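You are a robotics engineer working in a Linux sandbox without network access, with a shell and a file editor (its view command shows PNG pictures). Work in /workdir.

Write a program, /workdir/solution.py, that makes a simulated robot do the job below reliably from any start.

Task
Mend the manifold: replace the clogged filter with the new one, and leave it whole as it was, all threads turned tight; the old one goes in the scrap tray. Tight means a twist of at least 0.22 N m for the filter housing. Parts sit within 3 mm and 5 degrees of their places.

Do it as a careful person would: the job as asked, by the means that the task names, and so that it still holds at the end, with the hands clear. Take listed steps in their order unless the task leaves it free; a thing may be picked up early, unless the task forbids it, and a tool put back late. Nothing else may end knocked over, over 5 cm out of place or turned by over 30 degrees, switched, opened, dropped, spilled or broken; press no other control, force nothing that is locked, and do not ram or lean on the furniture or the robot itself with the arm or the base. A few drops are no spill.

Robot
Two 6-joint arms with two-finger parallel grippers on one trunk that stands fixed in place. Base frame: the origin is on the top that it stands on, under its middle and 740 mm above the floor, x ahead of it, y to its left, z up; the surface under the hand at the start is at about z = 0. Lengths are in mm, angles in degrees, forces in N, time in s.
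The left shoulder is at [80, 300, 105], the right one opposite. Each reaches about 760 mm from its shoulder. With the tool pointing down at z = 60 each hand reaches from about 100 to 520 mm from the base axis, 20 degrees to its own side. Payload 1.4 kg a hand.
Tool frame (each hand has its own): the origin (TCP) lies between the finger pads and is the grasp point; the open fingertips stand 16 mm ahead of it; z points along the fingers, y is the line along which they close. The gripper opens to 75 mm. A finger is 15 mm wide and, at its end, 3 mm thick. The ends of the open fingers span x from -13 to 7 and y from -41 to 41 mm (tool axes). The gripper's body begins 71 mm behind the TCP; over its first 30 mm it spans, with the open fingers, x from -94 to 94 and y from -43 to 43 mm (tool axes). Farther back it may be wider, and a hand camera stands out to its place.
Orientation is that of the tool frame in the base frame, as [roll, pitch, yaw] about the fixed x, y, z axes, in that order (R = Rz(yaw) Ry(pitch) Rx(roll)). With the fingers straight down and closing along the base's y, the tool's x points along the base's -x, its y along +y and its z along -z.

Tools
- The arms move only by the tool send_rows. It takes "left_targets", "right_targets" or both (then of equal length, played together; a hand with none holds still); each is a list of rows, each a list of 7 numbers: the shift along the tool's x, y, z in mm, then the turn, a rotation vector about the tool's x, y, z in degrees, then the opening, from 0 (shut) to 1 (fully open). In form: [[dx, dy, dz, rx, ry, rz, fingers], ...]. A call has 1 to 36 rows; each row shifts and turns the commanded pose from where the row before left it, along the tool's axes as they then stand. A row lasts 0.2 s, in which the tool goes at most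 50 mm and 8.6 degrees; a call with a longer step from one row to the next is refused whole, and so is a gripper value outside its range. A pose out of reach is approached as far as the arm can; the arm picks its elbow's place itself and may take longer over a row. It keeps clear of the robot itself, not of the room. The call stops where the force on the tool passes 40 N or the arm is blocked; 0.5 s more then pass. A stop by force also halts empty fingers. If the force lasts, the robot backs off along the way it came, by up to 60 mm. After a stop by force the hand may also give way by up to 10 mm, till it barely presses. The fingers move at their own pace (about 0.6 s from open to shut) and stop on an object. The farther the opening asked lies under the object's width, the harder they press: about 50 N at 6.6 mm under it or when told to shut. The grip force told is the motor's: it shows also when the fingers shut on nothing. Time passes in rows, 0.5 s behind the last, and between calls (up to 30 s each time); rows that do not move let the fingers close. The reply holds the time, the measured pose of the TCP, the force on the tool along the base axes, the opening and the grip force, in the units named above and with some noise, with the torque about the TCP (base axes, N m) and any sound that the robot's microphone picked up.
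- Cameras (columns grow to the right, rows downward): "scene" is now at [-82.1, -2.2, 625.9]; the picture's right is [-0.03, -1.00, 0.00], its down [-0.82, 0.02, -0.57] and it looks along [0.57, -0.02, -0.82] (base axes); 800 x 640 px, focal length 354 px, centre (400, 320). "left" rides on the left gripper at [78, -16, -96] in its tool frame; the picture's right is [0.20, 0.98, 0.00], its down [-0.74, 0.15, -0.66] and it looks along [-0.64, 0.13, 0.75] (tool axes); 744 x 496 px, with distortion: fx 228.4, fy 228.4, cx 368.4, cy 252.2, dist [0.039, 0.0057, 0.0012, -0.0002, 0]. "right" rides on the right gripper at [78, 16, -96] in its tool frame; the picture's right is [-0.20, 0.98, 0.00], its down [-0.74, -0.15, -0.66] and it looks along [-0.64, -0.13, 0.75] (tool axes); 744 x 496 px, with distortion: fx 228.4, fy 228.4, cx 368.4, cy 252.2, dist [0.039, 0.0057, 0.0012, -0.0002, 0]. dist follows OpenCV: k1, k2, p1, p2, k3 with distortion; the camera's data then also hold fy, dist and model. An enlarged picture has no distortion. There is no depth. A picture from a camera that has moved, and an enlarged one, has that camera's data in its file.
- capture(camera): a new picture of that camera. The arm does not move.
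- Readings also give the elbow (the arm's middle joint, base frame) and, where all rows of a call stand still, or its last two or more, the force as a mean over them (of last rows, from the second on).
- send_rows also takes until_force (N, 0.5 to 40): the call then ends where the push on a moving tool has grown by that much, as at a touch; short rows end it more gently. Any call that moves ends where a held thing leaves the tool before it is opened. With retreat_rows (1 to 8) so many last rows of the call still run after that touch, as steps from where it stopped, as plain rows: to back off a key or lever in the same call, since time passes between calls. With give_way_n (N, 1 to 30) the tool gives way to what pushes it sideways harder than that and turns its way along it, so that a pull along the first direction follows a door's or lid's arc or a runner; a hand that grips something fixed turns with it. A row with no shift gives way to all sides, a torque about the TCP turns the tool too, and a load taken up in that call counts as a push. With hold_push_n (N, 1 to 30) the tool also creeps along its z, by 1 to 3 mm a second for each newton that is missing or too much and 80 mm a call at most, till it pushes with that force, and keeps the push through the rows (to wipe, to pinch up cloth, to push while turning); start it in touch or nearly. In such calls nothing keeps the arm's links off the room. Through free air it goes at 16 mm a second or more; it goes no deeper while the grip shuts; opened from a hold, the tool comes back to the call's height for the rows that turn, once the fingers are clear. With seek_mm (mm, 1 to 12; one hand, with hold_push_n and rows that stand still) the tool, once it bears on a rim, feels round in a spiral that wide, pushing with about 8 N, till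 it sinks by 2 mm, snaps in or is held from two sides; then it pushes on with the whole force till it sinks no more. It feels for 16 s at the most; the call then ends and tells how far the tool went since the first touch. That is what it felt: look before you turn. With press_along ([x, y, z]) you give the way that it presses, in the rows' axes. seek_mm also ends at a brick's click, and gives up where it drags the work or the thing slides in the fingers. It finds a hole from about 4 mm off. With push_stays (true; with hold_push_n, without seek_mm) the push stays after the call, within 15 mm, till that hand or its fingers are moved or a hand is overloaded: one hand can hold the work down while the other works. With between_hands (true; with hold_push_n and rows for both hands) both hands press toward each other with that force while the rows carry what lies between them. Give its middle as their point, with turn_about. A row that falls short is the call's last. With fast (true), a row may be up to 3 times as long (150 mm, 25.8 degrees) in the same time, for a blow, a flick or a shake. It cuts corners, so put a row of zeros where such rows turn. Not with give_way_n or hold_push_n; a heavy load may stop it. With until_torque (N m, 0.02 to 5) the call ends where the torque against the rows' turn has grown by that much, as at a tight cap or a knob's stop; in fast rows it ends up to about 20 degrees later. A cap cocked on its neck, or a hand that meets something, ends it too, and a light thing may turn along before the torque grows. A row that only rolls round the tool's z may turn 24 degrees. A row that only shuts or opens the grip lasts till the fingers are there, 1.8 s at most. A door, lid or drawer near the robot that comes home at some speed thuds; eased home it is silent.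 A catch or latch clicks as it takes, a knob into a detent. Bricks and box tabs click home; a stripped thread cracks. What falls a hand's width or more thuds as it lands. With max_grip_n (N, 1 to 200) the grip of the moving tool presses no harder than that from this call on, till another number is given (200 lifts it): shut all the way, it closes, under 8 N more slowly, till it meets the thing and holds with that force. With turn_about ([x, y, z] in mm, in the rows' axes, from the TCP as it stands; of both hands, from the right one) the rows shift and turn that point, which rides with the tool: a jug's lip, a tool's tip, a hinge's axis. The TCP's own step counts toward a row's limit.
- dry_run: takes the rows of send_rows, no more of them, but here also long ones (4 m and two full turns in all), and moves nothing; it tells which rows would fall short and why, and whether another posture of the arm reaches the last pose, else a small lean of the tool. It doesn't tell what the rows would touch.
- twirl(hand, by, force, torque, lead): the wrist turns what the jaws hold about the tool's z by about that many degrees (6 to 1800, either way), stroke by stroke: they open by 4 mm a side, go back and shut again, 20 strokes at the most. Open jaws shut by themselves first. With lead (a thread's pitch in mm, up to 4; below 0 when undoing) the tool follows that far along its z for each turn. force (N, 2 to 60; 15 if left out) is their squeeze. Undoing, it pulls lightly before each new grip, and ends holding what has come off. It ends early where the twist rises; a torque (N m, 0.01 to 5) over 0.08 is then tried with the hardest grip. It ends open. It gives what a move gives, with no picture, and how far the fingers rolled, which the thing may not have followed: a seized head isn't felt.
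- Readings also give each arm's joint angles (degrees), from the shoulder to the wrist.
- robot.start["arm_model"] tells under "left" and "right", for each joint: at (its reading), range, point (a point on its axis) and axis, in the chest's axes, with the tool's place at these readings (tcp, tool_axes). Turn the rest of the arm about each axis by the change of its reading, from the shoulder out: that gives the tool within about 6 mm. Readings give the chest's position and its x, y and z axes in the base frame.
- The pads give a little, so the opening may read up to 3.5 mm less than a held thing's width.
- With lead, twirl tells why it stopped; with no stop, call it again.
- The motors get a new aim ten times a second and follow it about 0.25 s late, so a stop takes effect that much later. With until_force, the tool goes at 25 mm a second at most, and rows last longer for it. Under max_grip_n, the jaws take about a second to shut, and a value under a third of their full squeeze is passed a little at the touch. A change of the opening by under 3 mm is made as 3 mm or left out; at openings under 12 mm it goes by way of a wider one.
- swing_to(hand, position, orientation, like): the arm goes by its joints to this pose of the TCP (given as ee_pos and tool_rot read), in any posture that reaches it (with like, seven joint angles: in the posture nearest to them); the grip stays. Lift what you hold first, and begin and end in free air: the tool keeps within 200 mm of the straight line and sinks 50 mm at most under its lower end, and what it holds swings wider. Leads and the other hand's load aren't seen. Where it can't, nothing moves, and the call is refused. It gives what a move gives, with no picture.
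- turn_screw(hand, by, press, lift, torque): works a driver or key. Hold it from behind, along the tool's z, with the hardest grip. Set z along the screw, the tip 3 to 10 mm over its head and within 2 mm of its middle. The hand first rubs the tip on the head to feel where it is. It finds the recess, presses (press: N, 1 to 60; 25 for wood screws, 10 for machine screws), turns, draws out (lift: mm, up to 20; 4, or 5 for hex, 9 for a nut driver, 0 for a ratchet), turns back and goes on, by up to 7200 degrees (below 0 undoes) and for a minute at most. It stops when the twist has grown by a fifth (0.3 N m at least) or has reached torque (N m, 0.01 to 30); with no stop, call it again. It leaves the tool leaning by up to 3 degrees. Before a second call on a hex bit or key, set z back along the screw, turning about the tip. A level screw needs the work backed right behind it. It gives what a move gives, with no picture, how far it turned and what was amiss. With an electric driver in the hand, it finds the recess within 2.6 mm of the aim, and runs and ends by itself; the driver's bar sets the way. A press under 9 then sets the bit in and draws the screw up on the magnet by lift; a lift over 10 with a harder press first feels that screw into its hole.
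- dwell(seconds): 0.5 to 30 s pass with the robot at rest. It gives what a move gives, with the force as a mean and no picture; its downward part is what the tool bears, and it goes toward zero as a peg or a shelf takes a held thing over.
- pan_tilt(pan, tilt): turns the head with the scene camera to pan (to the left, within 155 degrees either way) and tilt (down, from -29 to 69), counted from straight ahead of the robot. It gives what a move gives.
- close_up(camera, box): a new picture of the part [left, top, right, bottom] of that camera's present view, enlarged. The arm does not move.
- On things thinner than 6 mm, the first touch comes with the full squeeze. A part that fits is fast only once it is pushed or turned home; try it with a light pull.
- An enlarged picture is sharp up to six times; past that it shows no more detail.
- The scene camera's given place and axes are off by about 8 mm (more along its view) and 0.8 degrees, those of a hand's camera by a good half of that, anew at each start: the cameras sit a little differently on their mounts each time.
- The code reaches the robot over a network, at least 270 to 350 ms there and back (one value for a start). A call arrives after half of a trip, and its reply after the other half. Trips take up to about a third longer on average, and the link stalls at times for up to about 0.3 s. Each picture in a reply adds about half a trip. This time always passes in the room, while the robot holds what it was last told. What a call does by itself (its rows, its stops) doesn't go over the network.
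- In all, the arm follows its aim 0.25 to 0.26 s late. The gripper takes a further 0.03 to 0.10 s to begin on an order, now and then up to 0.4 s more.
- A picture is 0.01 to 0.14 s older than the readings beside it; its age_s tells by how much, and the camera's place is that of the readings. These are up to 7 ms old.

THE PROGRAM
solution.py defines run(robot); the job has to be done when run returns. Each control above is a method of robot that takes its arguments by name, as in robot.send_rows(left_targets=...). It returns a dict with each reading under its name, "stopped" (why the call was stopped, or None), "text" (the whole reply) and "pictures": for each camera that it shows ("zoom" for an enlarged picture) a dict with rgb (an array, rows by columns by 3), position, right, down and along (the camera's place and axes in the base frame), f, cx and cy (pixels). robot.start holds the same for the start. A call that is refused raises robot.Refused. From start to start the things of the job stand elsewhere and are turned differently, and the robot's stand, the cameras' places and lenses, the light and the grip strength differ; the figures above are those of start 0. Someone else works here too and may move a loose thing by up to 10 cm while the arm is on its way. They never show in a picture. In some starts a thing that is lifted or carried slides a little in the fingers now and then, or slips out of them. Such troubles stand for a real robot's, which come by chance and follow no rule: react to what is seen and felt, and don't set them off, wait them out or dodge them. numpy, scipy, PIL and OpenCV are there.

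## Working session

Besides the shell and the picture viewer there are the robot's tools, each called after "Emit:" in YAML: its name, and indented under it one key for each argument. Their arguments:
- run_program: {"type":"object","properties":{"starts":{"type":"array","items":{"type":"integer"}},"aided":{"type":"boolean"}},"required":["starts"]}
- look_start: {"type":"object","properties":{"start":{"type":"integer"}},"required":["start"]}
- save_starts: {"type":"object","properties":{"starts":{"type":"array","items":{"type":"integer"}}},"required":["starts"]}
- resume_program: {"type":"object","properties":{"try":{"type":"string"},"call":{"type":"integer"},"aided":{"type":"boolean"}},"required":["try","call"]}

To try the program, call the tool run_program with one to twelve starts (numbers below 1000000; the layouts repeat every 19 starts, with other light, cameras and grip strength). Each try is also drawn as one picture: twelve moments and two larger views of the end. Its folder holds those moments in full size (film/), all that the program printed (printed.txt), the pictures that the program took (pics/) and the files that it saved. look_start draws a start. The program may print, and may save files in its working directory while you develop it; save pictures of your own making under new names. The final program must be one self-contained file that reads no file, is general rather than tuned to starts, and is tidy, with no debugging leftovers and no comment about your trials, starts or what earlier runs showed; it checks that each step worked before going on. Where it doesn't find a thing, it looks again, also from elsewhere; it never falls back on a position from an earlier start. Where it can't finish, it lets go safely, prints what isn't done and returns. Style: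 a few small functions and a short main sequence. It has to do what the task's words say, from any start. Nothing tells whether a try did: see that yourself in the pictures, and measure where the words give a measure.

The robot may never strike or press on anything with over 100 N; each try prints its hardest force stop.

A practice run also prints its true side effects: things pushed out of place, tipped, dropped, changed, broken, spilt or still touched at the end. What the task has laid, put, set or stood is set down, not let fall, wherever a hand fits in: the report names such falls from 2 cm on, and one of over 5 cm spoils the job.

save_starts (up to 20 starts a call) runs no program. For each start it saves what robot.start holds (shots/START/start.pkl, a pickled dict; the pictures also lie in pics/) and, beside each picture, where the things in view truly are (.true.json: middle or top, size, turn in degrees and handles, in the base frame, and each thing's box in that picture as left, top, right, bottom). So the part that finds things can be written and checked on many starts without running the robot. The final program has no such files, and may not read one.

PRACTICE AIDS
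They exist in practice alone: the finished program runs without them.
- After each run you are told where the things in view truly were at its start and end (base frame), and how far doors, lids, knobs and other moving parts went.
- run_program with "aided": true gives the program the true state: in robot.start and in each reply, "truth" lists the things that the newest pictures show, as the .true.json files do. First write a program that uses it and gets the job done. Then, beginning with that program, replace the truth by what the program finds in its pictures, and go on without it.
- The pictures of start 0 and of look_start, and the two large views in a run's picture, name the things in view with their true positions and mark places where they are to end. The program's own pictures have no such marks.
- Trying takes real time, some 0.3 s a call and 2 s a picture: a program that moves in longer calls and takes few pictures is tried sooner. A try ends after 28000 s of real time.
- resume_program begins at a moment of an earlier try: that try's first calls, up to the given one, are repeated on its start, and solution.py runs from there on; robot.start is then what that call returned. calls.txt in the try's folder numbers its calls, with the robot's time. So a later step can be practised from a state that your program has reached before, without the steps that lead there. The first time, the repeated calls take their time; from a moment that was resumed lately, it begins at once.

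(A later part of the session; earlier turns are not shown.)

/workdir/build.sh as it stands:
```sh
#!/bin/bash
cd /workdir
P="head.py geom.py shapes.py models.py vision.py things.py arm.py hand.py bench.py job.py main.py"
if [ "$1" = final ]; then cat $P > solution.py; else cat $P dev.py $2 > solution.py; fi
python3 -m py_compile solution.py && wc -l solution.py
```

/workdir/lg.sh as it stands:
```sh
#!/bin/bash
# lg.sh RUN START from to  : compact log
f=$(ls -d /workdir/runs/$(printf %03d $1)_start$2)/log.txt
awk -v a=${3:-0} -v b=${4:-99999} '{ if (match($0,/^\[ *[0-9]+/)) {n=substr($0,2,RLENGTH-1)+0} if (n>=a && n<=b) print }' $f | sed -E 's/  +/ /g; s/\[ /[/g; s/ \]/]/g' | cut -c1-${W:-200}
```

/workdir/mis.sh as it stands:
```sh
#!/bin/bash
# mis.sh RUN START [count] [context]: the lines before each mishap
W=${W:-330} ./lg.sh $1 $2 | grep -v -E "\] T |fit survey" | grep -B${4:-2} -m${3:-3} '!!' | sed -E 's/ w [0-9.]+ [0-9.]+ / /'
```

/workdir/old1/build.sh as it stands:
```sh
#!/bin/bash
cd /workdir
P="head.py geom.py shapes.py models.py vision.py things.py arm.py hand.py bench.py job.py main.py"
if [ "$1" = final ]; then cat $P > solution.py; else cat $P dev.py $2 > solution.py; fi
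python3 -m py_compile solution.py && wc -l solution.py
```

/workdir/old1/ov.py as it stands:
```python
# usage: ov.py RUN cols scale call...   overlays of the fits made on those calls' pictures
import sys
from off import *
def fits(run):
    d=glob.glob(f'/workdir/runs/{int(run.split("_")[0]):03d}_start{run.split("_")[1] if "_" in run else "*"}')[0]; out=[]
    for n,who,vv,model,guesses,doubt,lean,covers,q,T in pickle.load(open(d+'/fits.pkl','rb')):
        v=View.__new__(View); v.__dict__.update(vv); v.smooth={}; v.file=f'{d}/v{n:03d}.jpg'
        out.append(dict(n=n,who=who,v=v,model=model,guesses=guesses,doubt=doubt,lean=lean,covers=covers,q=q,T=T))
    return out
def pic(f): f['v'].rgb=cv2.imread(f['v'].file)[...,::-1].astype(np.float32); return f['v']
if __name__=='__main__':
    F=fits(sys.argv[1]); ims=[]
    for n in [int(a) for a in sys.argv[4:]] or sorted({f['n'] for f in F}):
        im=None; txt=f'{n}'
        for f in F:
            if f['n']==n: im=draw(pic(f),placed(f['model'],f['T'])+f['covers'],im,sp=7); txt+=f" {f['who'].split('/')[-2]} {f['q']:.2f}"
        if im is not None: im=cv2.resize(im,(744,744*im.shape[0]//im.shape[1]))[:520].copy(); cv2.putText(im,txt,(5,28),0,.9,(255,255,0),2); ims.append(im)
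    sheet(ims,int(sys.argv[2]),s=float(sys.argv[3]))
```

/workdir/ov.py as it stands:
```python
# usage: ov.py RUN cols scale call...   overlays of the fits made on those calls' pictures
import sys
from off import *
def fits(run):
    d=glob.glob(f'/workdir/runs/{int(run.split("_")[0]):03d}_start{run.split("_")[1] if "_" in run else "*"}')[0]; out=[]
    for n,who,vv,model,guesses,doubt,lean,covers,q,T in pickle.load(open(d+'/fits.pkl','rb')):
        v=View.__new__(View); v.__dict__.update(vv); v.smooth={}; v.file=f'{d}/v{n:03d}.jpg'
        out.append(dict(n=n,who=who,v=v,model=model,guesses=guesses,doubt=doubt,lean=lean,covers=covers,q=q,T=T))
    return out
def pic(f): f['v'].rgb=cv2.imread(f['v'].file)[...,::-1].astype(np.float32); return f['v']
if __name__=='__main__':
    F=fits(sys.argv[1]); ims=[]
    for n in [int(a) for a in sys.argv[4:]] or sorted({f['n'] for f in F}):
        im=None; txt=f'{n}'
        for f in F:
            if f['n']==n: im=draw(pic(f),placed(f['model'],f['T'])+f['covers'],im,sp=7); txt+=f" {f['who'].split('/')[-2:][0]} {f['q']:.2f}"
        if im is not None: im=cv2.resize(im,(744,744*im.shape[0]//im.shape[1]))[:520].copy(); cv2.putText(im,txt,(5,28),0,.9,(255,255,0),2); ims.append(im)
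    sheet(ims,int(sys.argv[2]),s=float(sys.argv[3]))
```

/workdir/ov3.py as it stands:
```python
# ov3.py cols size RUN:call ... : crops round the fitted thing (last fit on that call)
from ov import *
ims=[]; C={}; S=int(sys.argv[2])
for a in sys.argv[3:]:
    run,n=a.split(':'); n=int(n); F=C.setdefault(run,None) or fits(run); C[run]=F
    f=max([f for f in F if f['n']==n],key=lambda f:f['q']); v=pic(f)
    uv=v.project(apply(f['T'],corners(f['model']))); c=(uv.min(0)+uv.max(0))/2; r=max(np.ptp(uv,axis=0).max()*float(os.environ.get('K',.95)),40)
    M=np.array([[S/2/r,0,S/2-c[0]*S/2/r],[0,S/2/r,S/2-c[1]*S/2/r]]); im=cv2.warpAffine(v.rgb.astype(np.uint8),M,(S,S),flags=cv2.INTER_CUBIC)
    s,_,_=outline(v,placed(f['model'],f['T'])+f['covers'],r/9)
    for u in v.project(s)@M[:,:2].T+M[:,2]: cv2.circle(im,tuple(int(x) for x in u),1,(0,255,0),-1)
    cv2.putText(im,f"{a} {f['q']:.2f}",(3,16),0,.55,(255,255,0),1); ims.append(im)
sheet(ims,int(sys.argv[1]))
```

```bash
cd /workdir && for s in 38 45; do W=250 ./lg.sh 31 $s | awk '/DROP/{f=1} f' | sed -E 's/ F \[[^]]*\] M \[[^]]*\]//' | grep -E "stopper|filsto|!!|out of reach|stopped|force" | cut -c1-220 | head -32; echo; done
```

```text
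[274 456.7] DROP stopper from [323.7 27. 208.4]
[276 461.2] !! Looking again: the stopper slipped out of the fingers.
[276 461.2] == survey ['new'] unsure stopper held [None, None]
[280 466.9] fit survey stopper q=0.28 d=12 [272.6 -83.1 145.7] moved [2.7 -1.5 1.2] axis [2.1 -1.2 57.2]
[282 466.9] fit survey/find stopper q=0.23 d=42 [366.9 8.7 36.9] moved [28.8 -39. 18.4] axis [-1.7 1.8 57.2]
[283 466.9] fit survey/find stopper q=0.87 d=42 [393.1 -42.3 13.9] moved [-10.9 1.7 3.4] axis [-3.7 -0.3 57.2]
[284 466.9] plan stopper 1.1s ('left', '[389.1 -37.5 32.2] z[18.4 -21.9 -49.6] x[-31.9 38. -28.6] m38', '[267.1 -76. 162.8] z[12.6 -25.8 -49.6] x[-21.8 44.6 -28.6] m27')
[288 483.9] fit close_in/check_rest/see stopper q=0.63 d=35 [389.6 -51.8 7.4] moved [-2.2 -2.3 2.1] axis [0.7 1. -57.3]
[288 483.9] !! Looking again: the stopper rests otherwise than it seemed.
[288 483.9] == survey ['new'] unsure stopper held [None, None]
[292 495.3] fit survey stopper q=0.28 d=12 [271.4 -82.9 147.4] moved [1.6 -1.3 2.9] axis [2. -2.8 57.2]
[294 495.3] fit survey/find stopper q=0.83 d=42 [394.5 -42.5 20.] moved [1.3 -0.2 5.9] axis [2.7 0.1 -57.2]
[295 495.3] plan stopper 0.9s None
[295 495.3] plan stopper 1.2s None
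[295 495.3] plan stopper 1.4s None
[295 495.3] plan stopper 1.2s None
[295 495.3] plan stopper 3.0s ('right', '[392.6 -48. 27.4] z[14.3 24.8 -49.6] x[-24.8 -43. -28.6] m36', '[197.2 97.4 23.7] z[39.6 -8.4 -40.5] x[39.6 -8.4 40.5] m18')
[299 514.6] fit close_in/check_rest/see stopper q=0.78 d=35 [383.9 -39.3 18.5] moved [4.5 2.4 -2.8] axis [2.1 5.5 -57.]
[300 514.6] fit take/close_in/see stopper q=0.79 d=35 [383.9 -39.2 18.3] moved [4.6 2.5 -2.9] axis [2. 5.6 -57.]
[302 520.0] fit take/close_in/see stopper q=0.74 d=12 [384.5 -43.2 19.9] moved [0.6 -4. 1.5] axis [2.1 4.9 -57.]
[306 524.1] fit take/close_in/see stopper q=0.75 d=6 [383.8 -46. 19.9] moved [-0.8 -2.7 0.] axis [2. 4.4 -57.1]
[316 536.0] T filsto[385,-58,43]y161t180
[316 536.0] fit take/see_held/see stopper q=0.83 d=5 [384.9 -46.7 53.6] moved [0.2 -0.5 -0.3] axis [1.2 5. -57.1]
[320 547.2] T filsto[202,94,84]y-100t100
[320 547.2] fit set_down/see_held/see stopper q=0.82 d=5 [187.5 96.7 74.5] moved [0. 0.8 0.9] axis [53.8 -12.1 -15.7]
[328 556.5] set_aside/set_down/lower r [180.4 98.4 33.1] e [-1. 1. 15.1] [1. 0.9 -0.5] w 25.4 18.5 ["right hand out of reach, approached as far as the arm can: row 1 (row 1: the arm would meet the robot's body; short by 
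[336 573.2] T filsto[137,77,11]y4t180
[339 573.2] fit survey/find stopper q=0.25 d=42 [246.1 148.8 47.9] moved [43. 51.9 25.6] axis [55. -11.4 -11.5]
[340 573.2] fit survey/find stopper q=0.74 d=42 [143.2 89.8 17.2] moved [-4.8 -2.2 6.7] axis [-3.7 -2.4 57.1]
[341 573.2] plan stopper 0.7s ('right', '[137. 90.9 35.5] z[28.2 -5. -49.6] x[-48.9 8.6 -28.6] m8', '[265.7 -86.3 162.8] z[19.2 21.3 -49.6] x[-33.2 -36.9 -28.6] m33')
[346 593.1] fit close_in/check_rest/see stopper q=0.84 d=35 [117.3 88.2 12.8] moved [-9.5 -2.4 -7.1] axis [-3.4 2.6 -57.1]
[346 593.1] !! Looking again: the stopper rests otherwise than it seemed.

[151 315.5] DROP stopper from [327.5 84.1 130.6]
[153 320.5] !! Looking again: the stopper slipped out of the fingers.
[153 320.5] == survey ['old'] unsure stopper held [None, None]
[157 327.1] T filsto[269,32,13]y177t93
[158 327.1] fit survey stopper q=0.55 d=12 [177.8 28.8 133.9] moved [-6.2 0.3 -2.6] axis [0.7 0.3 57.3]
[161 327.1] fit survey/find stopper q=0.53 d=42 [179.8 28.8 130.8] moved [-3.9 0.2 -5.7] axis [0.1 0.4 57.3]
[162 327.1] fit survey/find stopper q=0.49 d=42 [263.8 24.1 1.1] moved [-8.2 -15.9 -9.4] axis [-41.1 27.1 29.4]
[163 327.1] fit survey/find stopper q=0.35 d=42 [174.1 380.8 1.5] moved [-29.9 12.8 -9.] axis [48.9 -3.4 29.7]
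[164 327.1] fit survey/find stopper q=0.42 d=42 [179.9 -27.5 1.7] moved [-0.1 -3.5 -8.8] axis [50.1 -12.4 24.8]
[165 327.1] fit survey/find stopper q=0.48 d=42 [493.2 -56.1 16.3] moved [13.2 -24.1 5.8] axis [39.8 -4.5 41.]
[166 327.1] fit survey/find stopper q=0.43 d=42 [459.8 -101.6 7.2] moved [-8.2 22.4 -3.3] axis [-10.7 -56.2 2.9]
[167 327.1] fit survey/find stopper q=0.44 d=42 [203.7 84.6 27.] moved [-0.3 0.6 16.5] axis [-13.2 -54.6 -11.2]
[201 416.0] fit survey/find stopper q=0.34 d=42 [265.1 34.3 9.9] moved [7.9 10.1 -2.3] axis [-36.2 33.7 28.9]
[202 416.0] fit survey/find stopper q=0.74 d=42 [269.9 32.5 0.3] moved [1.9 -3.5 -10.2] axis [8.3 56.6 -3.]
[260 502.4] fit survey/find stopper q=0.37 d=42 [260.7 33.3 13.9] moved [-1.4 0.9 0.6] axis [12.1 56. 1.8]
[261 502.4] fit survey/find stopper q=0.43 d=42 [180.8 -27.7 -0.2] moved [0.8 -3.7 -10.7] axis [50.1 -12.5 24.8]
[262 502.4] fit survey/find stopper q=0.43 d=42 [265.2 32.4 8.4] moved [-10.8 -7.6 -2.1] axis [-44.2 -18.6 31.4]
[263 502.4] fit survey/find stopper q=0.48 d=42 [493.6 -56.2 15.9] moved [13.6 -24.2 5.4] axis [39.8 -4.4 41.]
[264 502.4] fit survey/find stopper q=0.44 d=42 [459.8 -101.7 7.1] moved [-8.2 22.3 -3.4] axis [-10.7 -56.2 3.]
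[265 502.4] fit survey/find stopper q=0.45 d=42 [203.2 85.1 25.1] moved [-0.8 1.1 14.6] axis [-13.2 -54.6 -11.2]
[266 502.4] fit survey/find stopper q=0.37 d=42 [208. 431.4 16.2] moved [8. 3.4 5.7] axis [5.1 45.7 34.2]
[267 502.4] plan stopper 2.2s None
[267 502.4] plan stopper 4.1s None
[267 502.4] plan stopper 12.3s ('right', '[491.3 -59.7 26.] z[24.8 14.3 -49.6] x[-43. -24.8 -28.6] m32', '[340. -439.3 22.7] z[8.9 -13.6 -54.9] x[-56.5 1.1 -9.4] m24')
[271 565.9] fit close_in/check_rest/see stopper q=0.56 d=35 [532.3 -62.5 -13.] moved [29.2 -10.6 -31.] axis [14. -55.5 -2.3]
[271 565.9] fit close_in/check_rest/see stopper q=0.55 d=45 [492.7 -39.7 -17.7] moved [-10.3 12.1 -35.8] axis [46.4 5.9 33.1]
[271 565.9] !! Looking again: the stopper rests otherwise than it seemed.
[271 565.9] == survey ['new'] unsure stopper held [None, None]
[275 591.3] fit survey stopper q=0.38 d=12 [174.8 30. 131.5] moved [-9. 1. -5.] axis [-1.4 -1.1 57.3]
[277 591.3] fit survey/find stopper q=0.33 d=42 [502.9 -30.1 27.8] moved [9.3 26.1 10.7] axis [5.9 -56.9 -3.3]
[278 591.3] fit survey/find stopper q=0.45 d=42 [549.6 17.2 14.4] moved [13.6 -18.8 3.9] axis [-1. 57.3 -1.3]
[279 591.3] fit survey/find stopper q=0.35 d=42 [180.3 -27.3 3.3] moved [0.3 -3.3 -7.2] axis [45.9 -21.9 26.4]
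```

```bash
cd /workdir && W=250 ./lg.sh 31 38 346 420 | sed -E 's/ F \[[^]]*\] M \[[^]]*\]//' | grep -E "stopper|filsto|!!|out of reach|stopped|force" | cut -c1-200 | head -32; W=400 ./lg.sh 31 38 320 334 | sed -E 's/ F \[[^]]*\] M \[[^]]*\]//' | cut -c1-260; python3 ov3.py 4 300 031_start38:340 031_start38:346 031_start38:283 031_start38:288 031_start45:162 031_start45:202 031_start45:263 031_start45:271
```

```text
[346 593.1] fit close_in/check_rest/see stopper q=0.84 d=35 [117.3 88.2 12.8] moved [-9.5 -2.4 -7.1] axis [-3.4 2.6 -57.1]
[346 593.1] !! Looking again: the stopper rests otherwise than it seemed.
[346 593.1] == survey ['new'] unsure stopper held [None, None]
[351 607.3] fit survey stopper q=0.28 d=12 [271.8 -82.9 146.9] moved [1.9 -1.3 2.4] axis [1.6 -3.7 57.2]
[353 607.3] fit survey/find stopper q=0.71 d=42 [143.7 89.9 23.2] moved [0.5 0.1 5.] axis [1.6 1.7 -57.3]
[354 607.3] plan stopper 0.6s None
[354 607.3] plan stopper 0.7s None
[354 607.3] plan stopper 0.8s None
[354 607.3] plan stopper 0.7s None
[354 607.3] plan stopper 1.6s ('right', '[151.6 89.5 27.4] z[-28.2 5. -49.6] x[48.9 -8.6 -28.6] m17', '[217.2 97.4 23.7] z[39.6 -8.4 -40.5] x[39.6 -8.4 40.5] m16')
[359 628.2] fit close_in/check_rest/see stopper q=0.83 d=35 [117.4 98. 19.7] moved [-11.7 6.6 -1.5] axis [-4.3 5.7 -56.9]
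[360 628.2] fit take/close_in/see stopper q=0.82 d=35 [117.2 98. 19.7] moved [-11.9 6.6 -1.5] axis [-4.6 5.8 -56.8]
[364 635.9] fit take/close_in/see stopper q=0.83 d=12 [119.5 95.4 21.9] moved [2.3 -2.6 2.1] axis [-4. 6.4 -56.8]
[369 641.0] fit take/close_in/see stopper q=0.81 d=6 [121.5 92.2 21.6] moved [2. -3.2 -0.3] axis [-3.8 6.2 -56.8]
[379 653.4] T filhou[170,-7,52]y-122t0 filsto[138,78,48]y3t179
[379 653.4] fit take/see_held/see stopper q=0.84 d=5 [121.9 94. 59.9] moved [-1. -0.5 -0.5] axis [-3.5 7.2 -56.7]
[384 666.3] T filsto[222,95,83]y40t100
[384 666.3] fit set_down/see_held/see stopper q=0.83 d=5 [208.1 98.1 73.6] moved [0. 0.7 1.1] axis [53.9 -11.7 -15.6]
[392 675.5] set_aside/set_down/lower r [201.3 97.2 32.3] e [0.1 0.6 12.7] [1. 0.8 -0.5] w 25.4 18.1 ["right hand out of reach, approached as far as the arm can: row 1 (row 1: the arm would meet the ro
[400 692.0] T filsto[156,76,11]y45t180
[403 692.0] fit survey/find stopper q=0.28 d=42 [274.7 129.3 49.7] moved [51.2 33.9 28.9] axis [55.5 -7.3 -12.3]
[404 692.0] fit survey/find stopper q=0.76 d=42 [161.9 89.3 17.] moved [-10.1 -2.7 6.5] axis [-4.1 -2.9 57.1]
[405 692.0] plan stopper 0.6s ('right', '[167.8 87.2 35.2] z[-26.9 9.8 -49.6] x[46.6 -17. -28.6] m23', '[265.7 -86.3 162.8] z[19.2 21.3 -49.6] x[-33.2 -36.9 -28.6] m33')
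[410 711.3] fit close_in/check_rest/see stopper q=0.80 d=35 [138.2 97.8 20.3] moved [-7.3 7.7 0.7] axis [-4.1 5.9 -56.8]
[410 711.3] !! Looking again: the stopper rests otherwise than it seemed.
<run_path>.Mishap: the stopper rests otherwise than it seemed
[410 711.3] !! EXC RuntimeError('dev abort') at call [410, 711.3]
[320 547.2] T filsto[202,94,84]y-100t100
[320 547.2] fit set_down/see_held/see stopper q=0.82 d=5 [187.5 96.7 74.5] moved [0. 0.8 0.9] axis [53.8 -12.1 -15.7]
[321 549.3] set_aside/set_down/reach r [180.7 98.6 52.1] e [-0.7 1.1 5.9] [1. 1. -0.6] w 25.4 18.7 
[322 550.4] set_aside/set_down/lower r [180.4 98.4 48.1] e [-1. 0.9 6.] [0.8 1. -0.5] w 25.4 19.1 
[323 551.4] set_aside/set_down/lower r [180.5 98.3 43.3] e [-0.9 0.8 5.2] [0.8 1. -0.5] w 25.4 19.0 
[324 552.4] set_aside/set_down/lower r [180.5 98.7 38.6] e [-0.9 1.2 4.5] [0.8 1. -0.5] w 25.4 18.9 
[325 553.4] set_aside/set_down/lower r [180.7 99.1 36.] e [-0.7 1.7 6.] [0.9 1. -0.6] w 25.4 18.6 
[326 554.5] set_aside/set_down/lower r [180.3 98.5 33.] e [-1.1 1.1 7.] [1. 1. -0.5] w 25.4 18.9 
[327 555.5] set_aside/set_down/lower r [180.4 98.4 33.] e [-1. 1. 11.] [0.9 0.9 -0.6] w 25.4 18.5 
[328 556.5] set_aside/set_down/lower r [180.4 98.4 33.1] e [-1. 1. 15.1] [1. 0.9 -0.5] w 25.4 18.5 ["right hand out of reach, approached as far as the arm can: row 1 (row 1: the arm would meet the robot's body; short by 4.0 mm and 0.0 degrees)"]
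[329 557.5] set_aside/set_down/lower r [180.4 98.4 33.1] e [0. 0. 0.] [0. -0. -0.] w 25.4 18.8 
[330 558.8] set_aside/set_down/open r [180.5 98.4 34.2] e [0.1 0. 1.1] [-0.3 -0.5 0.2] w 50.4 0.0 
[331 560.2] put_on/set_aside/set_down r [180.6 95. 60.8] e [0.2 -3.4 -17.3] [-2.2 -0.6 0.3] w 50.4 0.0 
[331 560.2] == survey ['new'] unsure None held [None, None]
[332 561.5] clear_hands/go_over/travel r [181.2 98.1 97.4] e [0.8 -0.3 -17.3] [-2.2 -0.6 0.4] w 50.4 0.1 
[333 569.6] clear_hands/go_over/travel r [365.4 -298. 208.] e [3.2 3.9 1.4] [-1.3 -0.9 0.8] w 50.4 0.1 
[334 572.2] clear_hands/go_over/travel r [262.6 -437.2 218.1] e [1.8 3.2 -1.9] [-1. -0.3 1.] w 50.4 0.1 Traceback (most recent call last):
  File "/workdir/ov3.py", line 5, in <module>
    run,n=a.split(':'); n=int(n); F=C.setdefault(run,None) or fits(run); C[run]=F
                                                              ~~~~^^^^^
  File "/workdir/ov.py", line 5, in fits
    d=glob.glob(f'/workdir/runs/{int(run.split("_")[0]):03d}_start{run.split("_")[1] if "_" in run else "*"}')[0]; out=[]
      ~~~~~~~~~~~~~~~~~~~~~~~~~~~~~~~~~~~~~~~~~~~~~~~~~~~~~~~~~~~~~~~~~~~~~~~~~~~~~~~~~~~~~~~~~~~~~~~~~~~~~~~~^^^
IndexError: list index out of range
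```

```bash
cd /workdir; ./build.sh dev
```

```text
1295 solution.py
```

Emit:
run_program:
  starts: [100,101,102,103,104,105,106,107,108,109,110,111]
  aided: true

```text
start 100: the program ran to its end; ended at 923 s after 516 calls; force stops 0; side effects: none; picture: runs/032_start100/film.png
truly, at the start (base frame, mm): sprayer manifold middle [154.0, -64.0, 61.0], turned -65.0 degrees; new filter middle [293.0, -298.0, 44.0], turned 149.0 degrees; filter housing middle [154.0, -64.0, 104.0], turned -65.0 degrees; scrap tray inside top [260.0, 144.0, 4.0], turned -82.0 degrees; sprayer parts board middle [295.0, -353.0, 12.0], turned -97.0 degrees; scrap tray middle [260.0, 144.0, 15.0], turned -82.0 degrees; sprayer leaflet middle [494.0, 22.0, 133.0], turned -87.0 degrees
truly, at the end (base frame, mm): sprayer manifold middle [152.0, -68.0, 61.0], turned -68.0 degrees; filter housing middle [152.0, -68.0, 104.0], turned -67.0 degrees; clogged filter middle [271.0, 144.0, 17.0], turned -63.0 degrees; scrap tray inside top [260.0, 144.0, 4.0], turned -82.0 degrees; sprayer parts board middle [295.0, -353.0, 12.0], turned -97.0 degrees; scrap tray middle [260.0, 144.0, 15.0], turned -82.0 degrees
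The manifold is mended.

start 101: the program ran to its end; ended at 891 s after 529 calls; force stops 0; side effects: none; picture: runs/032_start101/film.png
truly, at the start (base frame, mm): sprayer manifold middle [315.0, 9.0, 61.0], turned -133.0 degrees; new filter middle [296.0, -256.0, 44.0], turned 159.0 degrees; filter housing middle [315.0, 9.0, 104.0], turned -133.0 degrees; scrap tray inside top [378.0, 243.0, 4.0], turned -95.0 degrees; scrap tray middle [378.0, 243.0, 15.0], turned -95.0 degrees; sprayer parts board middle [308.0, -266.0, 12.0], turned -126.0 degrees; sprayer leaflet middle [587.0, -104.0, 133.0], turned -92.0 degrees
truly, at the end (base frame, mm): sprayer manifold middle [315.0, 9.0, 61.0], turned -133.0 degrees; filter housing middle [315.0, 9.0, 104.0], turned -127.0 degrees; clogged filter middle [378.0, 255.0, 17.0], turned 166.0 degrees; scrap tray inside top [378.0, 243.0, 4.0], turned -95.0 degrees; sprayer parts board middle [308.0, -266.0, 12.0], turned -126.0 degrees; scrap tray middle [378.0, 243.0, 15.0], turned -95.0 degrees
The manifold is mended.

start 102: the program ran to its end; ended at 838 s after 477 calls; force stops 0; side effects: none; picture: runs/032_start102/film.png
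truly, at the start (base frame, mm): sprayer manifold middle [187.0, 30.0, 61.0], turned -106.0 degrees; new filter middle [267.0, -147.0, 44.0], turned -99.0 degrees; filter housing middle [187.0, 30.0, 104.0], turned -106.0 degrees; scrap tray inside top [243.0, 359.0, 4.0], turned -95.0 degrees; scrap tray middle [243.0, 359.0, 15.0], turned -95.0 degrees; sprayer parts board middle [255.0, -215.0, 12.0], turned -72.0 degrees; sprayer leaflet middle [517.0, 56.0, 133.0], turned -96.0 degrees
truly, at the end (base frame, mm): sprayer manifold middle [186.0, 32.0, 61.0], turned -106.0 degrees; filter housing middle [186.0, 32.0, 104.0], turned -76.0 degrees; clogged filter middle [250.0, 352.0, 17.0], turned 31.0 degrees; scrap tray inside top [243.0, 359.0, 4.0], turned -95.0 degrees; scrap tray middle [243.0, 359.0, 15.0], turned -95.0 degrees; sprayer parts board middle [255.0, -215.0, 12.0], turned -72.0 degrees; laser level switch middle [320.0, -770.0, 147.0], turned to -10.0 degrees (shut -10.0, open 10.0); laser level middle [320.0, -770.0, 95.0], turned 90.0 degrees
truly, parts that move: laser level switch turns from -10 (shut) to 10 (open) degrees: -10 at the start, -10 to -10 on the way, -10 at the end; pendulum lock turns from -10 (shut) to 10 (open) degrees: -10 at the start, -10 to -10 on the way, -10 at the end
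The manifold is mended.

start 103: the program ran to its end; ended at 1038 s after 642 calls; force stops 1, the hardest at 40 N; side effects: none; picture: runs/032_start103/film.png
truly, at the start (base frame, mm): sprayer manifold middle [188.0, -11.0, 61.0], turned -114.0 degrees; new filter middle [425.0, -247.0, 13.0], turned -94.0 degrees; filter housing middle [188.0, -11.0, 104.0], turned -114.0 degrees; scrap tray inside top [374.0, 225.0, 4.0], turned -68.0 degrees; scrap tray middle [374.0, 225.0, 15.0], turned -68.0 degrees; sprayer parts board middle [279.0, -285.0, 12.0], turned -93.0 degrees; sprayer leaflet middle [587.0, 4.0, 133.0], turned -93.0 degrees
truly, at the end (base frame, mm): sprayer manifold middle [191.0, -15.0, 61.0], turned -111.0 degrees; filter housing middle [191.0, -15.0, 104.0], turned -167.0 degrees; clogged filter middle [379.0, 211.0, 17.0], turned -2.0 degrees; scrap tray inside top [374.0, 225.0, 4.0], turned -68.0 degrees; sprayer parts board middle [278.0, -285.0, 12.0], turned -93.0 degrees; scrap tray middle [374.0, 225.0, 15.0], turned -68.0 degrees
Looking again: the right hand was held up.
The manifold is mended.

start 104: the program ran to its end; ended at 1241 s after 651 calls; force stops 0; side effects: none; picture: runs/032_start104/film.png
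truly, at the start (base frame, mm): sprayer manifold middle [256.0, 39.0, 61.0], turned -62.0 degrees; new filter middle [392.0, -229.0, 44.0], turned 159.0 degrees; filter housing middle [256.0, 39.0, 104.0], turned -62.0 degrees; scrap tray inside top [327.0, 295.0, 4.0], turned -83.0 degrees; scrap tray middle [327.0, 295.0, 15.0], turned -83.0 degrees; sprayer parts board middle [316.0, -211.0, 12.0], turned -89.0 degrees; sprayer leaflet middle [558.0, 64.0, 133.0], turned -93.0 degrees
truly, at the end (base frame, mm): sprayer manifold middle [255.0, 39.0, 61.0], turned -61.0 degrees; filter housing middle [255.0, 39.0, 104.0], turned -43.0 degrees; clogged filter middle [329.0, 309.0, 17.0], turned 172.0 degrees; scrap tray inside top [327.0, 295.0, 4.0], turned -83.0 degrees; scrap tray middle [327.0, 295.0, 15.0], turned -83.0 degrees; sprayer parts board middle [316.0, -211.0, 12.0], turned -89.0 degrees; laser level switch middle [370.0, -770.0, 147.0], turned to -10.0 degrees (shut -10.0, open 10.0); laser level middle [370.0, -770.0, 95.0], turned 90.0 degrees
truly, parts that move: laser level switch turns from -10 (shut) to 10 (open) degrees: -10 at the start, -10 to -10 on the way, -10 at the end
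Looking again: the housing sits askew.
Looking again: the housing slipped out of the fingers.
The manifold is mended.

start 105: the program ran to its end; ended at 855 s after 530 calls; force stops 0; side effects: none; picture: runs/032_start105/film.png
truly, at the start (base frame, mm): sprayer manifold middle [315.0, 23.0, 61.0], turned -130.0 degrees; new filter middle [341.0, -256.0, 44.0], turned 39.0 degrees; filter housing middle [315.0, 23.0, 104.0], turned -130.0 degrees; scrap tray inside top [349.0, 258.0, 4.0], turned -66.0 degrees; scrap tray middle [349.0, 258.0, 15.0], turned -66.0 degrees; sprayer parts board middle [338.0, -318.0, 12.0], turned -113.0 degrees; sprayer leaflet middle [568.0, 50.0, 133.0], turned -88.0 degrees
truly, at the end (base frame, mm): sprayer manifold middle [315.0, 23.0, 61.0], turned -130.0 degrees; filter housing middle [315.0, 23.0, 104.0], turned -152.0 degrees; clogged filter middle [344.0, 274.0, 17.0], turned 164.0 degrees; scrap tray inside top [349.0, 258.0, 4.0], turned -66.0 degrees; sprayer parts board middle [338.0, -318.0, 12.0], turned -113.0 degrees; scrap tray middle [349.0, 258.0, 15.0], turned -66.0 degrees
The manifold is mended.

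start 106: the program ran to its end; ended at 805 s after 492 calls; force stops 0; side effects: none; picture: runs/032_start106/film.png
truly, at the start (base frame, mm): sprayer manifold middle [243.0, -4.0, 61.0], turned -100.0 degrees; new filter middle [312.0, -314.0, 44.0], turned -137.0 degrees; filter housing middle [243.0, -4.0, 104.0], turned -100.0 degrees; scrap tray inside top [326.0, 204.0, 4.0], turned -120.0 degrees; scrap tray middle [326.0, 204.0, 15.0], turned -120.0 degrees; sprayer parts board middle [276.0, -322.0, 12.0], turned -75.0 degrees; sprayer leaflet middle [556.0, -79.0, 133.0], turned -88.0 degrees
truly, at the end (base frame, mm): sprayer manifold middle [243.0, -4.0, 61.0], turned -100.0 degrees; filter housing middle [243.0, -4.0, 104.0], turned -85.0 degrees; clogged filter middle [325.0, 215.0, 17.0], turned 158.0 degrees; scrap tray inside top [326.0, 204.0, 4.0], turned -120.0 degrees; sprayer parts board middle [276.0, -322.0, 12.0], turned -75.0 degrees; scrap tray middle [326.0, 204.0, 15.0], turned -120.0 degrees; laser level switch middle [370.0, -870.0, 147.0], turned to -10.0 degrees (shut -10.0, open 10.0)
truly, parts that move: laser level switch turns from -10 (shut) to 10 (open) degrees: -10 at the start, -10 to -10 on the way, -10 at the end
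The manifold is mended.

start 107: the program ran to its end; ended at 914 s after 518 calls; force stops 0; side effects: none; picture: runs/032_start107/film.png
truly, at the start (base frame, mm): sprayer manifold middle [244.0, -9.0, 61.0], turned -71.0 degrees; new filter middle [435.0, -217.0, 35.0], turned -96.0 degrees; filter housing middle [244.0, -9.0, 104.0], turned -71.0 degrees; scrap tray inside top [342.0, 261.0, 4.0], turned -97.0 degrees; scrap tray middle [342.0, 261.0, 15.0], turned -97.0 degrees; sprayer parts board middle [287.0, -312.0, 12.0], turned -97.0 degrees; sprayer leaflet middle [584.0, -74.0, 133.0], turned -91.0 degrees
truly, at the end (base frame, mm): sprayer manifold middle [235.0, -7.0, 61.0], turned -66.0 degrees; filter housing middle [235.0, -7.0, 104.0], turned -95.0 degrees; clogged filter middle [346.0, 253.0, 17.0], turned -4.0 degrees; scrap tray inside top [342.0, 261.0, 4.0], turned -97.0 degrees; sprayer parts board middle [287.0, -312.0, 12.0], turned -97.0 degrees; scrap tray middle [342.0, 261.0, 15.0], turned -97.0 degrees; laser level switch middle [370.0, -870.0, 147.0], turned to -10.0 degrees (shut -10.0, open 10.0)
truly, parts that move: laser level switch turns from -10 (shut) to 10 (open) degrees: -10 at the start, -10 to -10 on the way, -10 at the end
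Looking again: the stopper is not where it was.
The manifold is mended.

start 108: the program ran to its end; ended at 800 s after 490 calls; force stops 0; side effects: none; picture: runs/032_start108/film.png
truly, at the start (base frame, mm): sprayer manifold middle [327.0, -41.0, 61.0], turned -66.0 degrees; new filter middle [362.0, -258.0, 44.0], turned -49.0 degrees; filter housing middle [327.0, -41.0, 104.0], turned -66.0 degrees; scrap tray inside top [340.0, 256.0, 4.0], turned -79.0 degrees; scrap tray middle [340.0, 256.0, 15.0], turned -79.0 degrees; sprayer parts board middle [325.0, -274.0, 12.0], turned -101.0 degrees; sprayer leaflet middle [590.0, 45.0, 133.0], turned -88.0 degrees
truly, at the end (base frame, mm): sprayer manifold middle [327.0, -42.0, 61.0], turned -66.0 degrees; filter housing middle [327.0, -42.0, 104.0], turned -27.0 degrees; clogged filter middle [340.0, 244.0, 17.0], turned 0.0 degrees; scrap tray inside top [340.0, 256.0, 4.0], turned -79.0 degrees; sprayer parts board middle [325.0, -274.0, 12.0], turned -101.0 degrees; scrap tray middle [340.0, 256.0, 15.0], turned -79.0 degrees
The manifold is mended.

start 109: the program ran to its end; ended at 933 s after 541 calls; force stops 0; side effects: none; picture: runs/032_start109/film.png
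truly, at the start (base frame, mm): sprayer manifold middle [249.0, 37.0, 61.0], turned -116.0 degrees; new filter middle [324.0, -245.0, 44.0], turned -170.0 degrees; filter housing middle [249.0, 37.0, 104.0], turned -116.0 degrees; scrap tray inside top [233.0, 244.0, 4.0], turned -89.0 degrees; scrap tray middle [233.0, 244.0, 15.0], turned -89.0 degrees; sprayer parts board middle [249.0, -192.0, 12.0], turned -101.0 degrees; sprayer leaflet middle [501.0, -16.0, 133.0], turned -89.0 degrees
truly, at the end (base frame, mm): sprayer manifold middle [249.0, 37.0, 61.0], turned -115.0 degrees; filter housing middle [249.0, 37.0, 104.0], turned -157.0 degrees; clogged filter middle [228.0, 234.0, 17.0], turned -8.0 degrees; scrap tray inside top [233.0, 244.0, 4.0], turned -89.0 degrees; scrap tray middle [233.0, 244.0, 15.0], turned -89.0 degrees; sprayer parts board middle [249.0, -192.0, 12.0], turned -101.0 degrees; laser level switch middle [320.0, -820.0, 147.0], turned to -10.0 degrees (shut -10.0, open 10.0); laser level middle [320.0, -820.0, 95.0], turned 90.0 degrees
truly, parts that move: laser level switch turns from -10 (shut) to 10 (open) degrees: -10 at the start, -10 to -10 on the way, -10 at the end
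The manifold is mended.

start 110: the program ran to its end; ended at 833 s after 503 calls; force stops 0; side effects: none; picture: runs/032_start110/film.png
truly, at the start (base frame, mm): sprayer manifold middle [194.0, -83.0, 61.0], turned -90.0 degrees; new filter middle [312.0, -328.0, 44.0], turned 16.0 degrees; filter housing middle [194.0, -83.0, 104.0], turned -90.0 degrees; scrap tray inside top [335.0, 209.0, 4.0], turned -100.0 degrees; scrap tray middle [335.0, 209.0, 15.0], turned -100.0 degrees; sprayer parts board middle [255.0, -315.0, 12.0], turned -104.0 degrees; sprayer leaflet middle [551.0, -98.0, 133.0], turned -91.0 degrees
truly, at the end (base frame, mm): sprayer manifold middle [193.0, -84.0, 61.0], turned -90.0 degrees; filter housing middle [193.0, -84.0, 104.0], turned -69.0 degrees; clogged filter middle [338.0, 224.0, 17.0], turned 157.0 degrees; scrap tray inside top [335.0, 209.0, 4.0], turned -100.0 degrees; sprayer parts board middle [255.0, -315.0, 12.0], turned -104.0 degrees; scrap tray middle [335.0, 209.0, 15.0], turned -100.0 degrees
The manifold is mended.

start 111: the program ran to its end; ended at 1001 s after 605 calls; force stops 0; side effects: none; picture: runs/032_start111/film.png
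truly, at the start (base frame, mm): sprayer manifold middle [273.0, 22.0, 61.0], turned -73.0 degrees; new filter middle [372.0, -220.0, 13.0], turned -82.0 degrees; filter housing middle [273.0, 22.0, 104.0], turned -73.0 degrees; scrap tray inside top [244.0, 232.0, 4.0], turned -110.0 degrees; sprayer parts board middle [241.0, -273.0, 12.0], turned -84.0 degrees; scrap tray middle [244.0, 232.0, 15.0], turned -110.0 degrees; sprayer leaflet middle [523.0, 125.0, 133.0], turned -83.0 degrees
truly, at the end (base frame, mm): sprayer manifold middle [269.0, 23.0, 61.0], turned -71.0 degrees; filter housing middle [269.0, 23.0, 104.0], turned -65.0 degrees; clogged filter middle [247.0, 229.0, 17.0], turned -9.0 degrees; scrap tray inside top [244.0, 232.0, 4.0], turned -110.0 degrees; sprayer parts board middle [240.0, -273.0, 12.0], turned -84.0 degrees; scrap tray middle [244.0, 232.0, 15.0], turned -110.0 degrees; laser level switch middle [320.0, -820.0, 147.0], turned to -10.0 degrees (shut -10.0, open 10.0); laser level middle [320.0, -820.0, 95.0], turned 90.0 degrees; sprayer leaflet middle [523.0, 125.0, 133.0], turned -83.0 degrees
truly, parts that move: laser level switch turns from -10 (shut) to 10 (open) degrees: -10 at the start, -10 to -10 on the way, -10 at the end; pendulum lock turns from -10 (shut) to 10 (open) degrees: -10 at the start, -10 to -10 on the way, -10 at the end
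The manifold is mended.
```

```bash
cd /workdir && cp solution.py data/sol032.py; W=420 ./mis.sh 32 103 1 7; echo; ./mis.sh 32 104 2 9 | cut -c1-200; echo; ./mis.sh 32 107 1 8 | cut -c1-200
```

```text
[245 462.0] close_in/go_over/travel r [324. -398.7 85.9] e [-1. -0.4 1.8] [0.7 -0.8 -0.6] F [-0.9 -0.3 0.1] M [7 1 -3] 
[246 463.0] take/close_in/open r [324. -398.6 84.6] e [-1. -0.3 0.5] [0.6 -0.5 -0.6] F [-0.3 -1.6 0.6] M [2 -6 -6] 
[247 463.0] fit take/close_in/see filter q=0.77 d=35 [333.9 -430.6 12.8] moved [9.5 -9.8 -9.9] axis [1.2 57.3 0.9]
[248 465.0] take/close_in/reach r [336.5 -405.9 50.5] e [1.7 2.6 2.2] [0.6 -0.9 -0.2] F [0.4 1.5 1.6] M [-2 2 -4] 
[249 465.0] fit take/close_in/see filter q=0.78 d=12 [331.7 -432.2 12.2] moved [-2.3 -1.7 -0.6] axis [1.6 57.3 0.7]
[250 466.9] take/close_in/reach r [334.3 -409.1 28.] e [4.3 4.4 10.8] [0.7 -0.5 0.5] F [-0.7 -0.4 -0.4] M [3 0 0] ['stops so far: 1, the hardest at 40 N', 'stopped in row 2 (right hand): the force on the tool passed its limit at 40 N (the readings are from after the stop); the commanded pose is now the measured one']
[251 467.9] close_in/reach/held_up r [334.4 -409.1 27.9] e [0.1 0. -0.1] [0. 0. 0.] F [-0.1 -0.3 0.1] M [-2 -1 2] ['stops so far: 1, the hardest at 40 N']
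[251 467.9] !! Looking again: the right hand was held up.

[457 807.4] tighten/screw_on l [261.7 39.3 121.9] e [0.2 1. -0.4] [0.1 0.1 3.3] F [0. -2.7 1.6] M [11 9 41] 
[458 808.5] tighten/screw_on l [262.3 39.4 121.7] e [0.8 1.1 -0.6] [0.1 0.3 3.7] F [0. 0.5 2.2] M [-19 0 35] 
[459 809.6] tighten/screw_on l [262.8 39.4 121.6] e [1.3 1.1 -0.7] [0.1 0.4 3.8] F [-0.7 -1.1 2.4] M [-11 0 42] 
[460 810.8] tighten/screw_on l [263. 39.2 121.6] e [1.5 0.9 -0.7] [-0.2 0.4 4.5] F [-0.6 -3.9 2.5] M [46 -2 83] 
[461 811.8] tighten/screw_on l [262.5 38.6 121.8] e [1. 0.3 -0.5] [-0.1 0.1 1.6] F [0.3 -1.4 0.6] M [18 -4 19] 
[462 813.1] tighten/open l [262.8 38.8 121.7] e [1.3 0.5 -0.6] [-0.1 0.1 1.7] F [0.2 0.5 -0.2] M [0 -1 1] 
[463 813.1] fit tighten/check_seat/see housing q=0.74 d=6 [260.6 39.7 97.] moved [-1.7 2.6 -6.3] axis [1.2 -1.2 57.3]
[463 813.1] fit tighten/check_seat/see mani q=0.70 d=6 [263.7 39.3 129.6] moved [1. 2.4 0.4] axis [2.1 -1. 57.3]
[463 813.1] seated housing False [0.6 0.9 -6.7] [0.2 0.9]
[463 813.1] !! Looking again: the housing sits askew.
--
[550 1014.0] take/unscrew/comes_free l [255.4 40.7 127.7] e [-1. -0.5 0.3] [0.5 0.9 0.7] F [1.1 -3.8 3.3] M [49 17 2] 
[551 1015.7] unscrew/regrip/open l [255.4 40.7 127.6] e [-1. -0.5 0.2] [0.5 1. 0.6] F [0.1 0.3 0.] M [-3 1 1] 
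[552 1019.0] take/unscrew/regrip l [260.6 39.8 127.4] e [-0.2 1. -1.] [0.2 -0.2 1.5] F [-3.1 0.6 -1.5] M [1 -2 5] 
[553 1021.0] unscrew/regrip/shut_on l [258.5 39.8 127.6] e [-2.3 1. -0.8] [0.3 0.5 0.9] F [-0.7 -1.1 -0.2] M [12 10 7] 
[554 1024.6] set_aside/take/unscrew l [256.3 41.1 127.7] e [-4.5 2.3 -0.7] [-0.1 1.3 0.2] F [-1.6 1.9 -0.1] M [3 7 -3] 
[555 1025.9] take/unscrew/comes_free l [252.8 44.5 143.1] e [-3.5 3.4 -6.6] [1.3 1. 0.6] F [-0.2 0.9 -3.3] M [-2 -1 0] 
[556 1028.1] set_aside/take/reach l [261.4 39.7 171.4] e [-2.9 4.3 -11.7] [2.4 1.6 1.1] F [-0.5 0.4 -3.4] M [0 -3 3] 
[557 1029.2] set_aside/take/reach l [261.5 39.2 177.1] e [-2.1 4.7 -11.] [2.3 2.1 1.5] F [1.3 -0.6 -2.2] M [4 3 3] 
[558 1031.3] set_aside/take/reach l [263.6 35.6 230.5] e [0.8 1.6 -11.] [-0.5 0.4 1.7] F [-0.2 0.5 0.1] M [3 1 -1] ['stopped in row 5 (left hand): the held thing left the tool; the commanded pose is n
[558 1031.3] !! Looking again: the housing slipped out of the fingers.

[269 482.2] plan stopper 0.9s ('right', '[331.7 -119. 28.8] z[14.3 24.8 -49.6] x[-24.8 -43. -28.6] m14', '[232.5 -11.9 154.8] z[16. 23.8 -49.6] x[-27.7 -41.1 -28.7] m38')
[270 491.2] close_in/go_over/travel r [328.4 -117.5 184.8] e [-0.8 -4.6 -2.6] [-0.3 0.6 -1.] F [-1. -1. -2.6] M [-1 2 -8] 
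[271 493.1] close_in/go_over/travel r [331.1 -114. 78.9] e [1.9 -1.1 5.2] [0.2 -0.4 -0.6] F [1.1 -0.9 2.4] M [-2 4 -6] 
[272 494.2] take/close_in/open r [331. -114. 78.8] e [1.8 -1.1 5.1] [0.2 -0.4 -0.6] F [0.2 -0.3 0.8] M [-5 4 -4] 
[273 494.2] fit close_in/check_rest/see stopper q=0.12 d=35 [305.4 -80.9 16.] moved [-27. 26.7 0.8] axis [-22.6 41.3 32.6]
[273 494.2] fit close_in/check_rest/see stopper q=0.77 d=45 [373.2 -152.9 8.6] moved [40.8 -45.4 -6.7] axis [0.2 -2.1 57.3]
[274 494.2] fit take/close_in/see stopper q=0.12 d=35 [314.8 -81.8 49.6] moved [-17.6 25.7 34.4] axis [-0.4 0.5 57.3]
[274 494.2] fit take/close_in/see stopper q=0.28 d=45 [290.9 -75.1 58.5] moved [-41.5 32.4 43.2] axis [-3.3 -2.5 57.1]
[274 494.2] !! Looking again: the stopper is not where it was.
```

```bash
cd /workdir && for d in runs/032_start* runs/031_start4[236] runs/031_start54; do echo -n "${d#runs/}: "; grep -E "\] (tighten/)?screw_on |tighten/screw_on " $d/log.txt | tail -17 | sed -E 's/.* M \[ *-?[0-9]+ +-?[0-9]+ +(-?[0-9]+)\].*/\1/' | tr '\n' ' '; echo; done
```

```text
032_start100: 11 6 5 8 10 9 10 7 10 -24 27 35 42 45 54 112 36 
032_start101: 11 2 8 8 10 11 6 8 -14 28 28 35 36 38 45 86 38 
032_start102: 1 12 5 3 8 5 6 7 -19 30 36 42 38 27 48 105 36 
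032_start103: 9 4 7 5 8 7 6 1 7 -28 27 36 39 36 36 70 3 
032_start104: 12 6 7 8 6 4 3 6 8 6 19 -35 28 40 41 83 4 
032_start105: 10 8 13 7 12 5 5 9 -15 20 34 31 43 38 44 79 36 
032_start106: 7 8 7 7 9 7 7 7 10 -24 28 38 39 42 44 90 33 
032_start107: 7 10 8 9 10 6 10 -1 9 -20 26 31 37 41 40 75 27 
032_start108: 10 2 5 10 4 2 -23 26 35 39 37 46 37 38 20 67 10 
032_start109: 12 8 11 11 1 4 5 11 -22 30 37 43 42 38 34 89 21 
032_start110: 12 6 10 6 10 6 13 -22 26 42 37 40 44 32 31 66 11 
032_start111: 6 4 9 6 7 12 6 5 -24 24 26 36 42 38 37 111 50 
031_start42: 11 7 10 8 4 9 7 6 -16 22 36 39 45 44 41 96 42 
031_start43: 7 8 8 6 6 7 6 13 10 -22 33 28 45 37 38 100 42 
031_start46: 11 9 7 11 12 14 8 -21 28 33 45 35 39 36 50 62 14 
031_start54: 14 6 11 11 9 8 4 12 9 -20 28 33 36 44 39 65 5 
```

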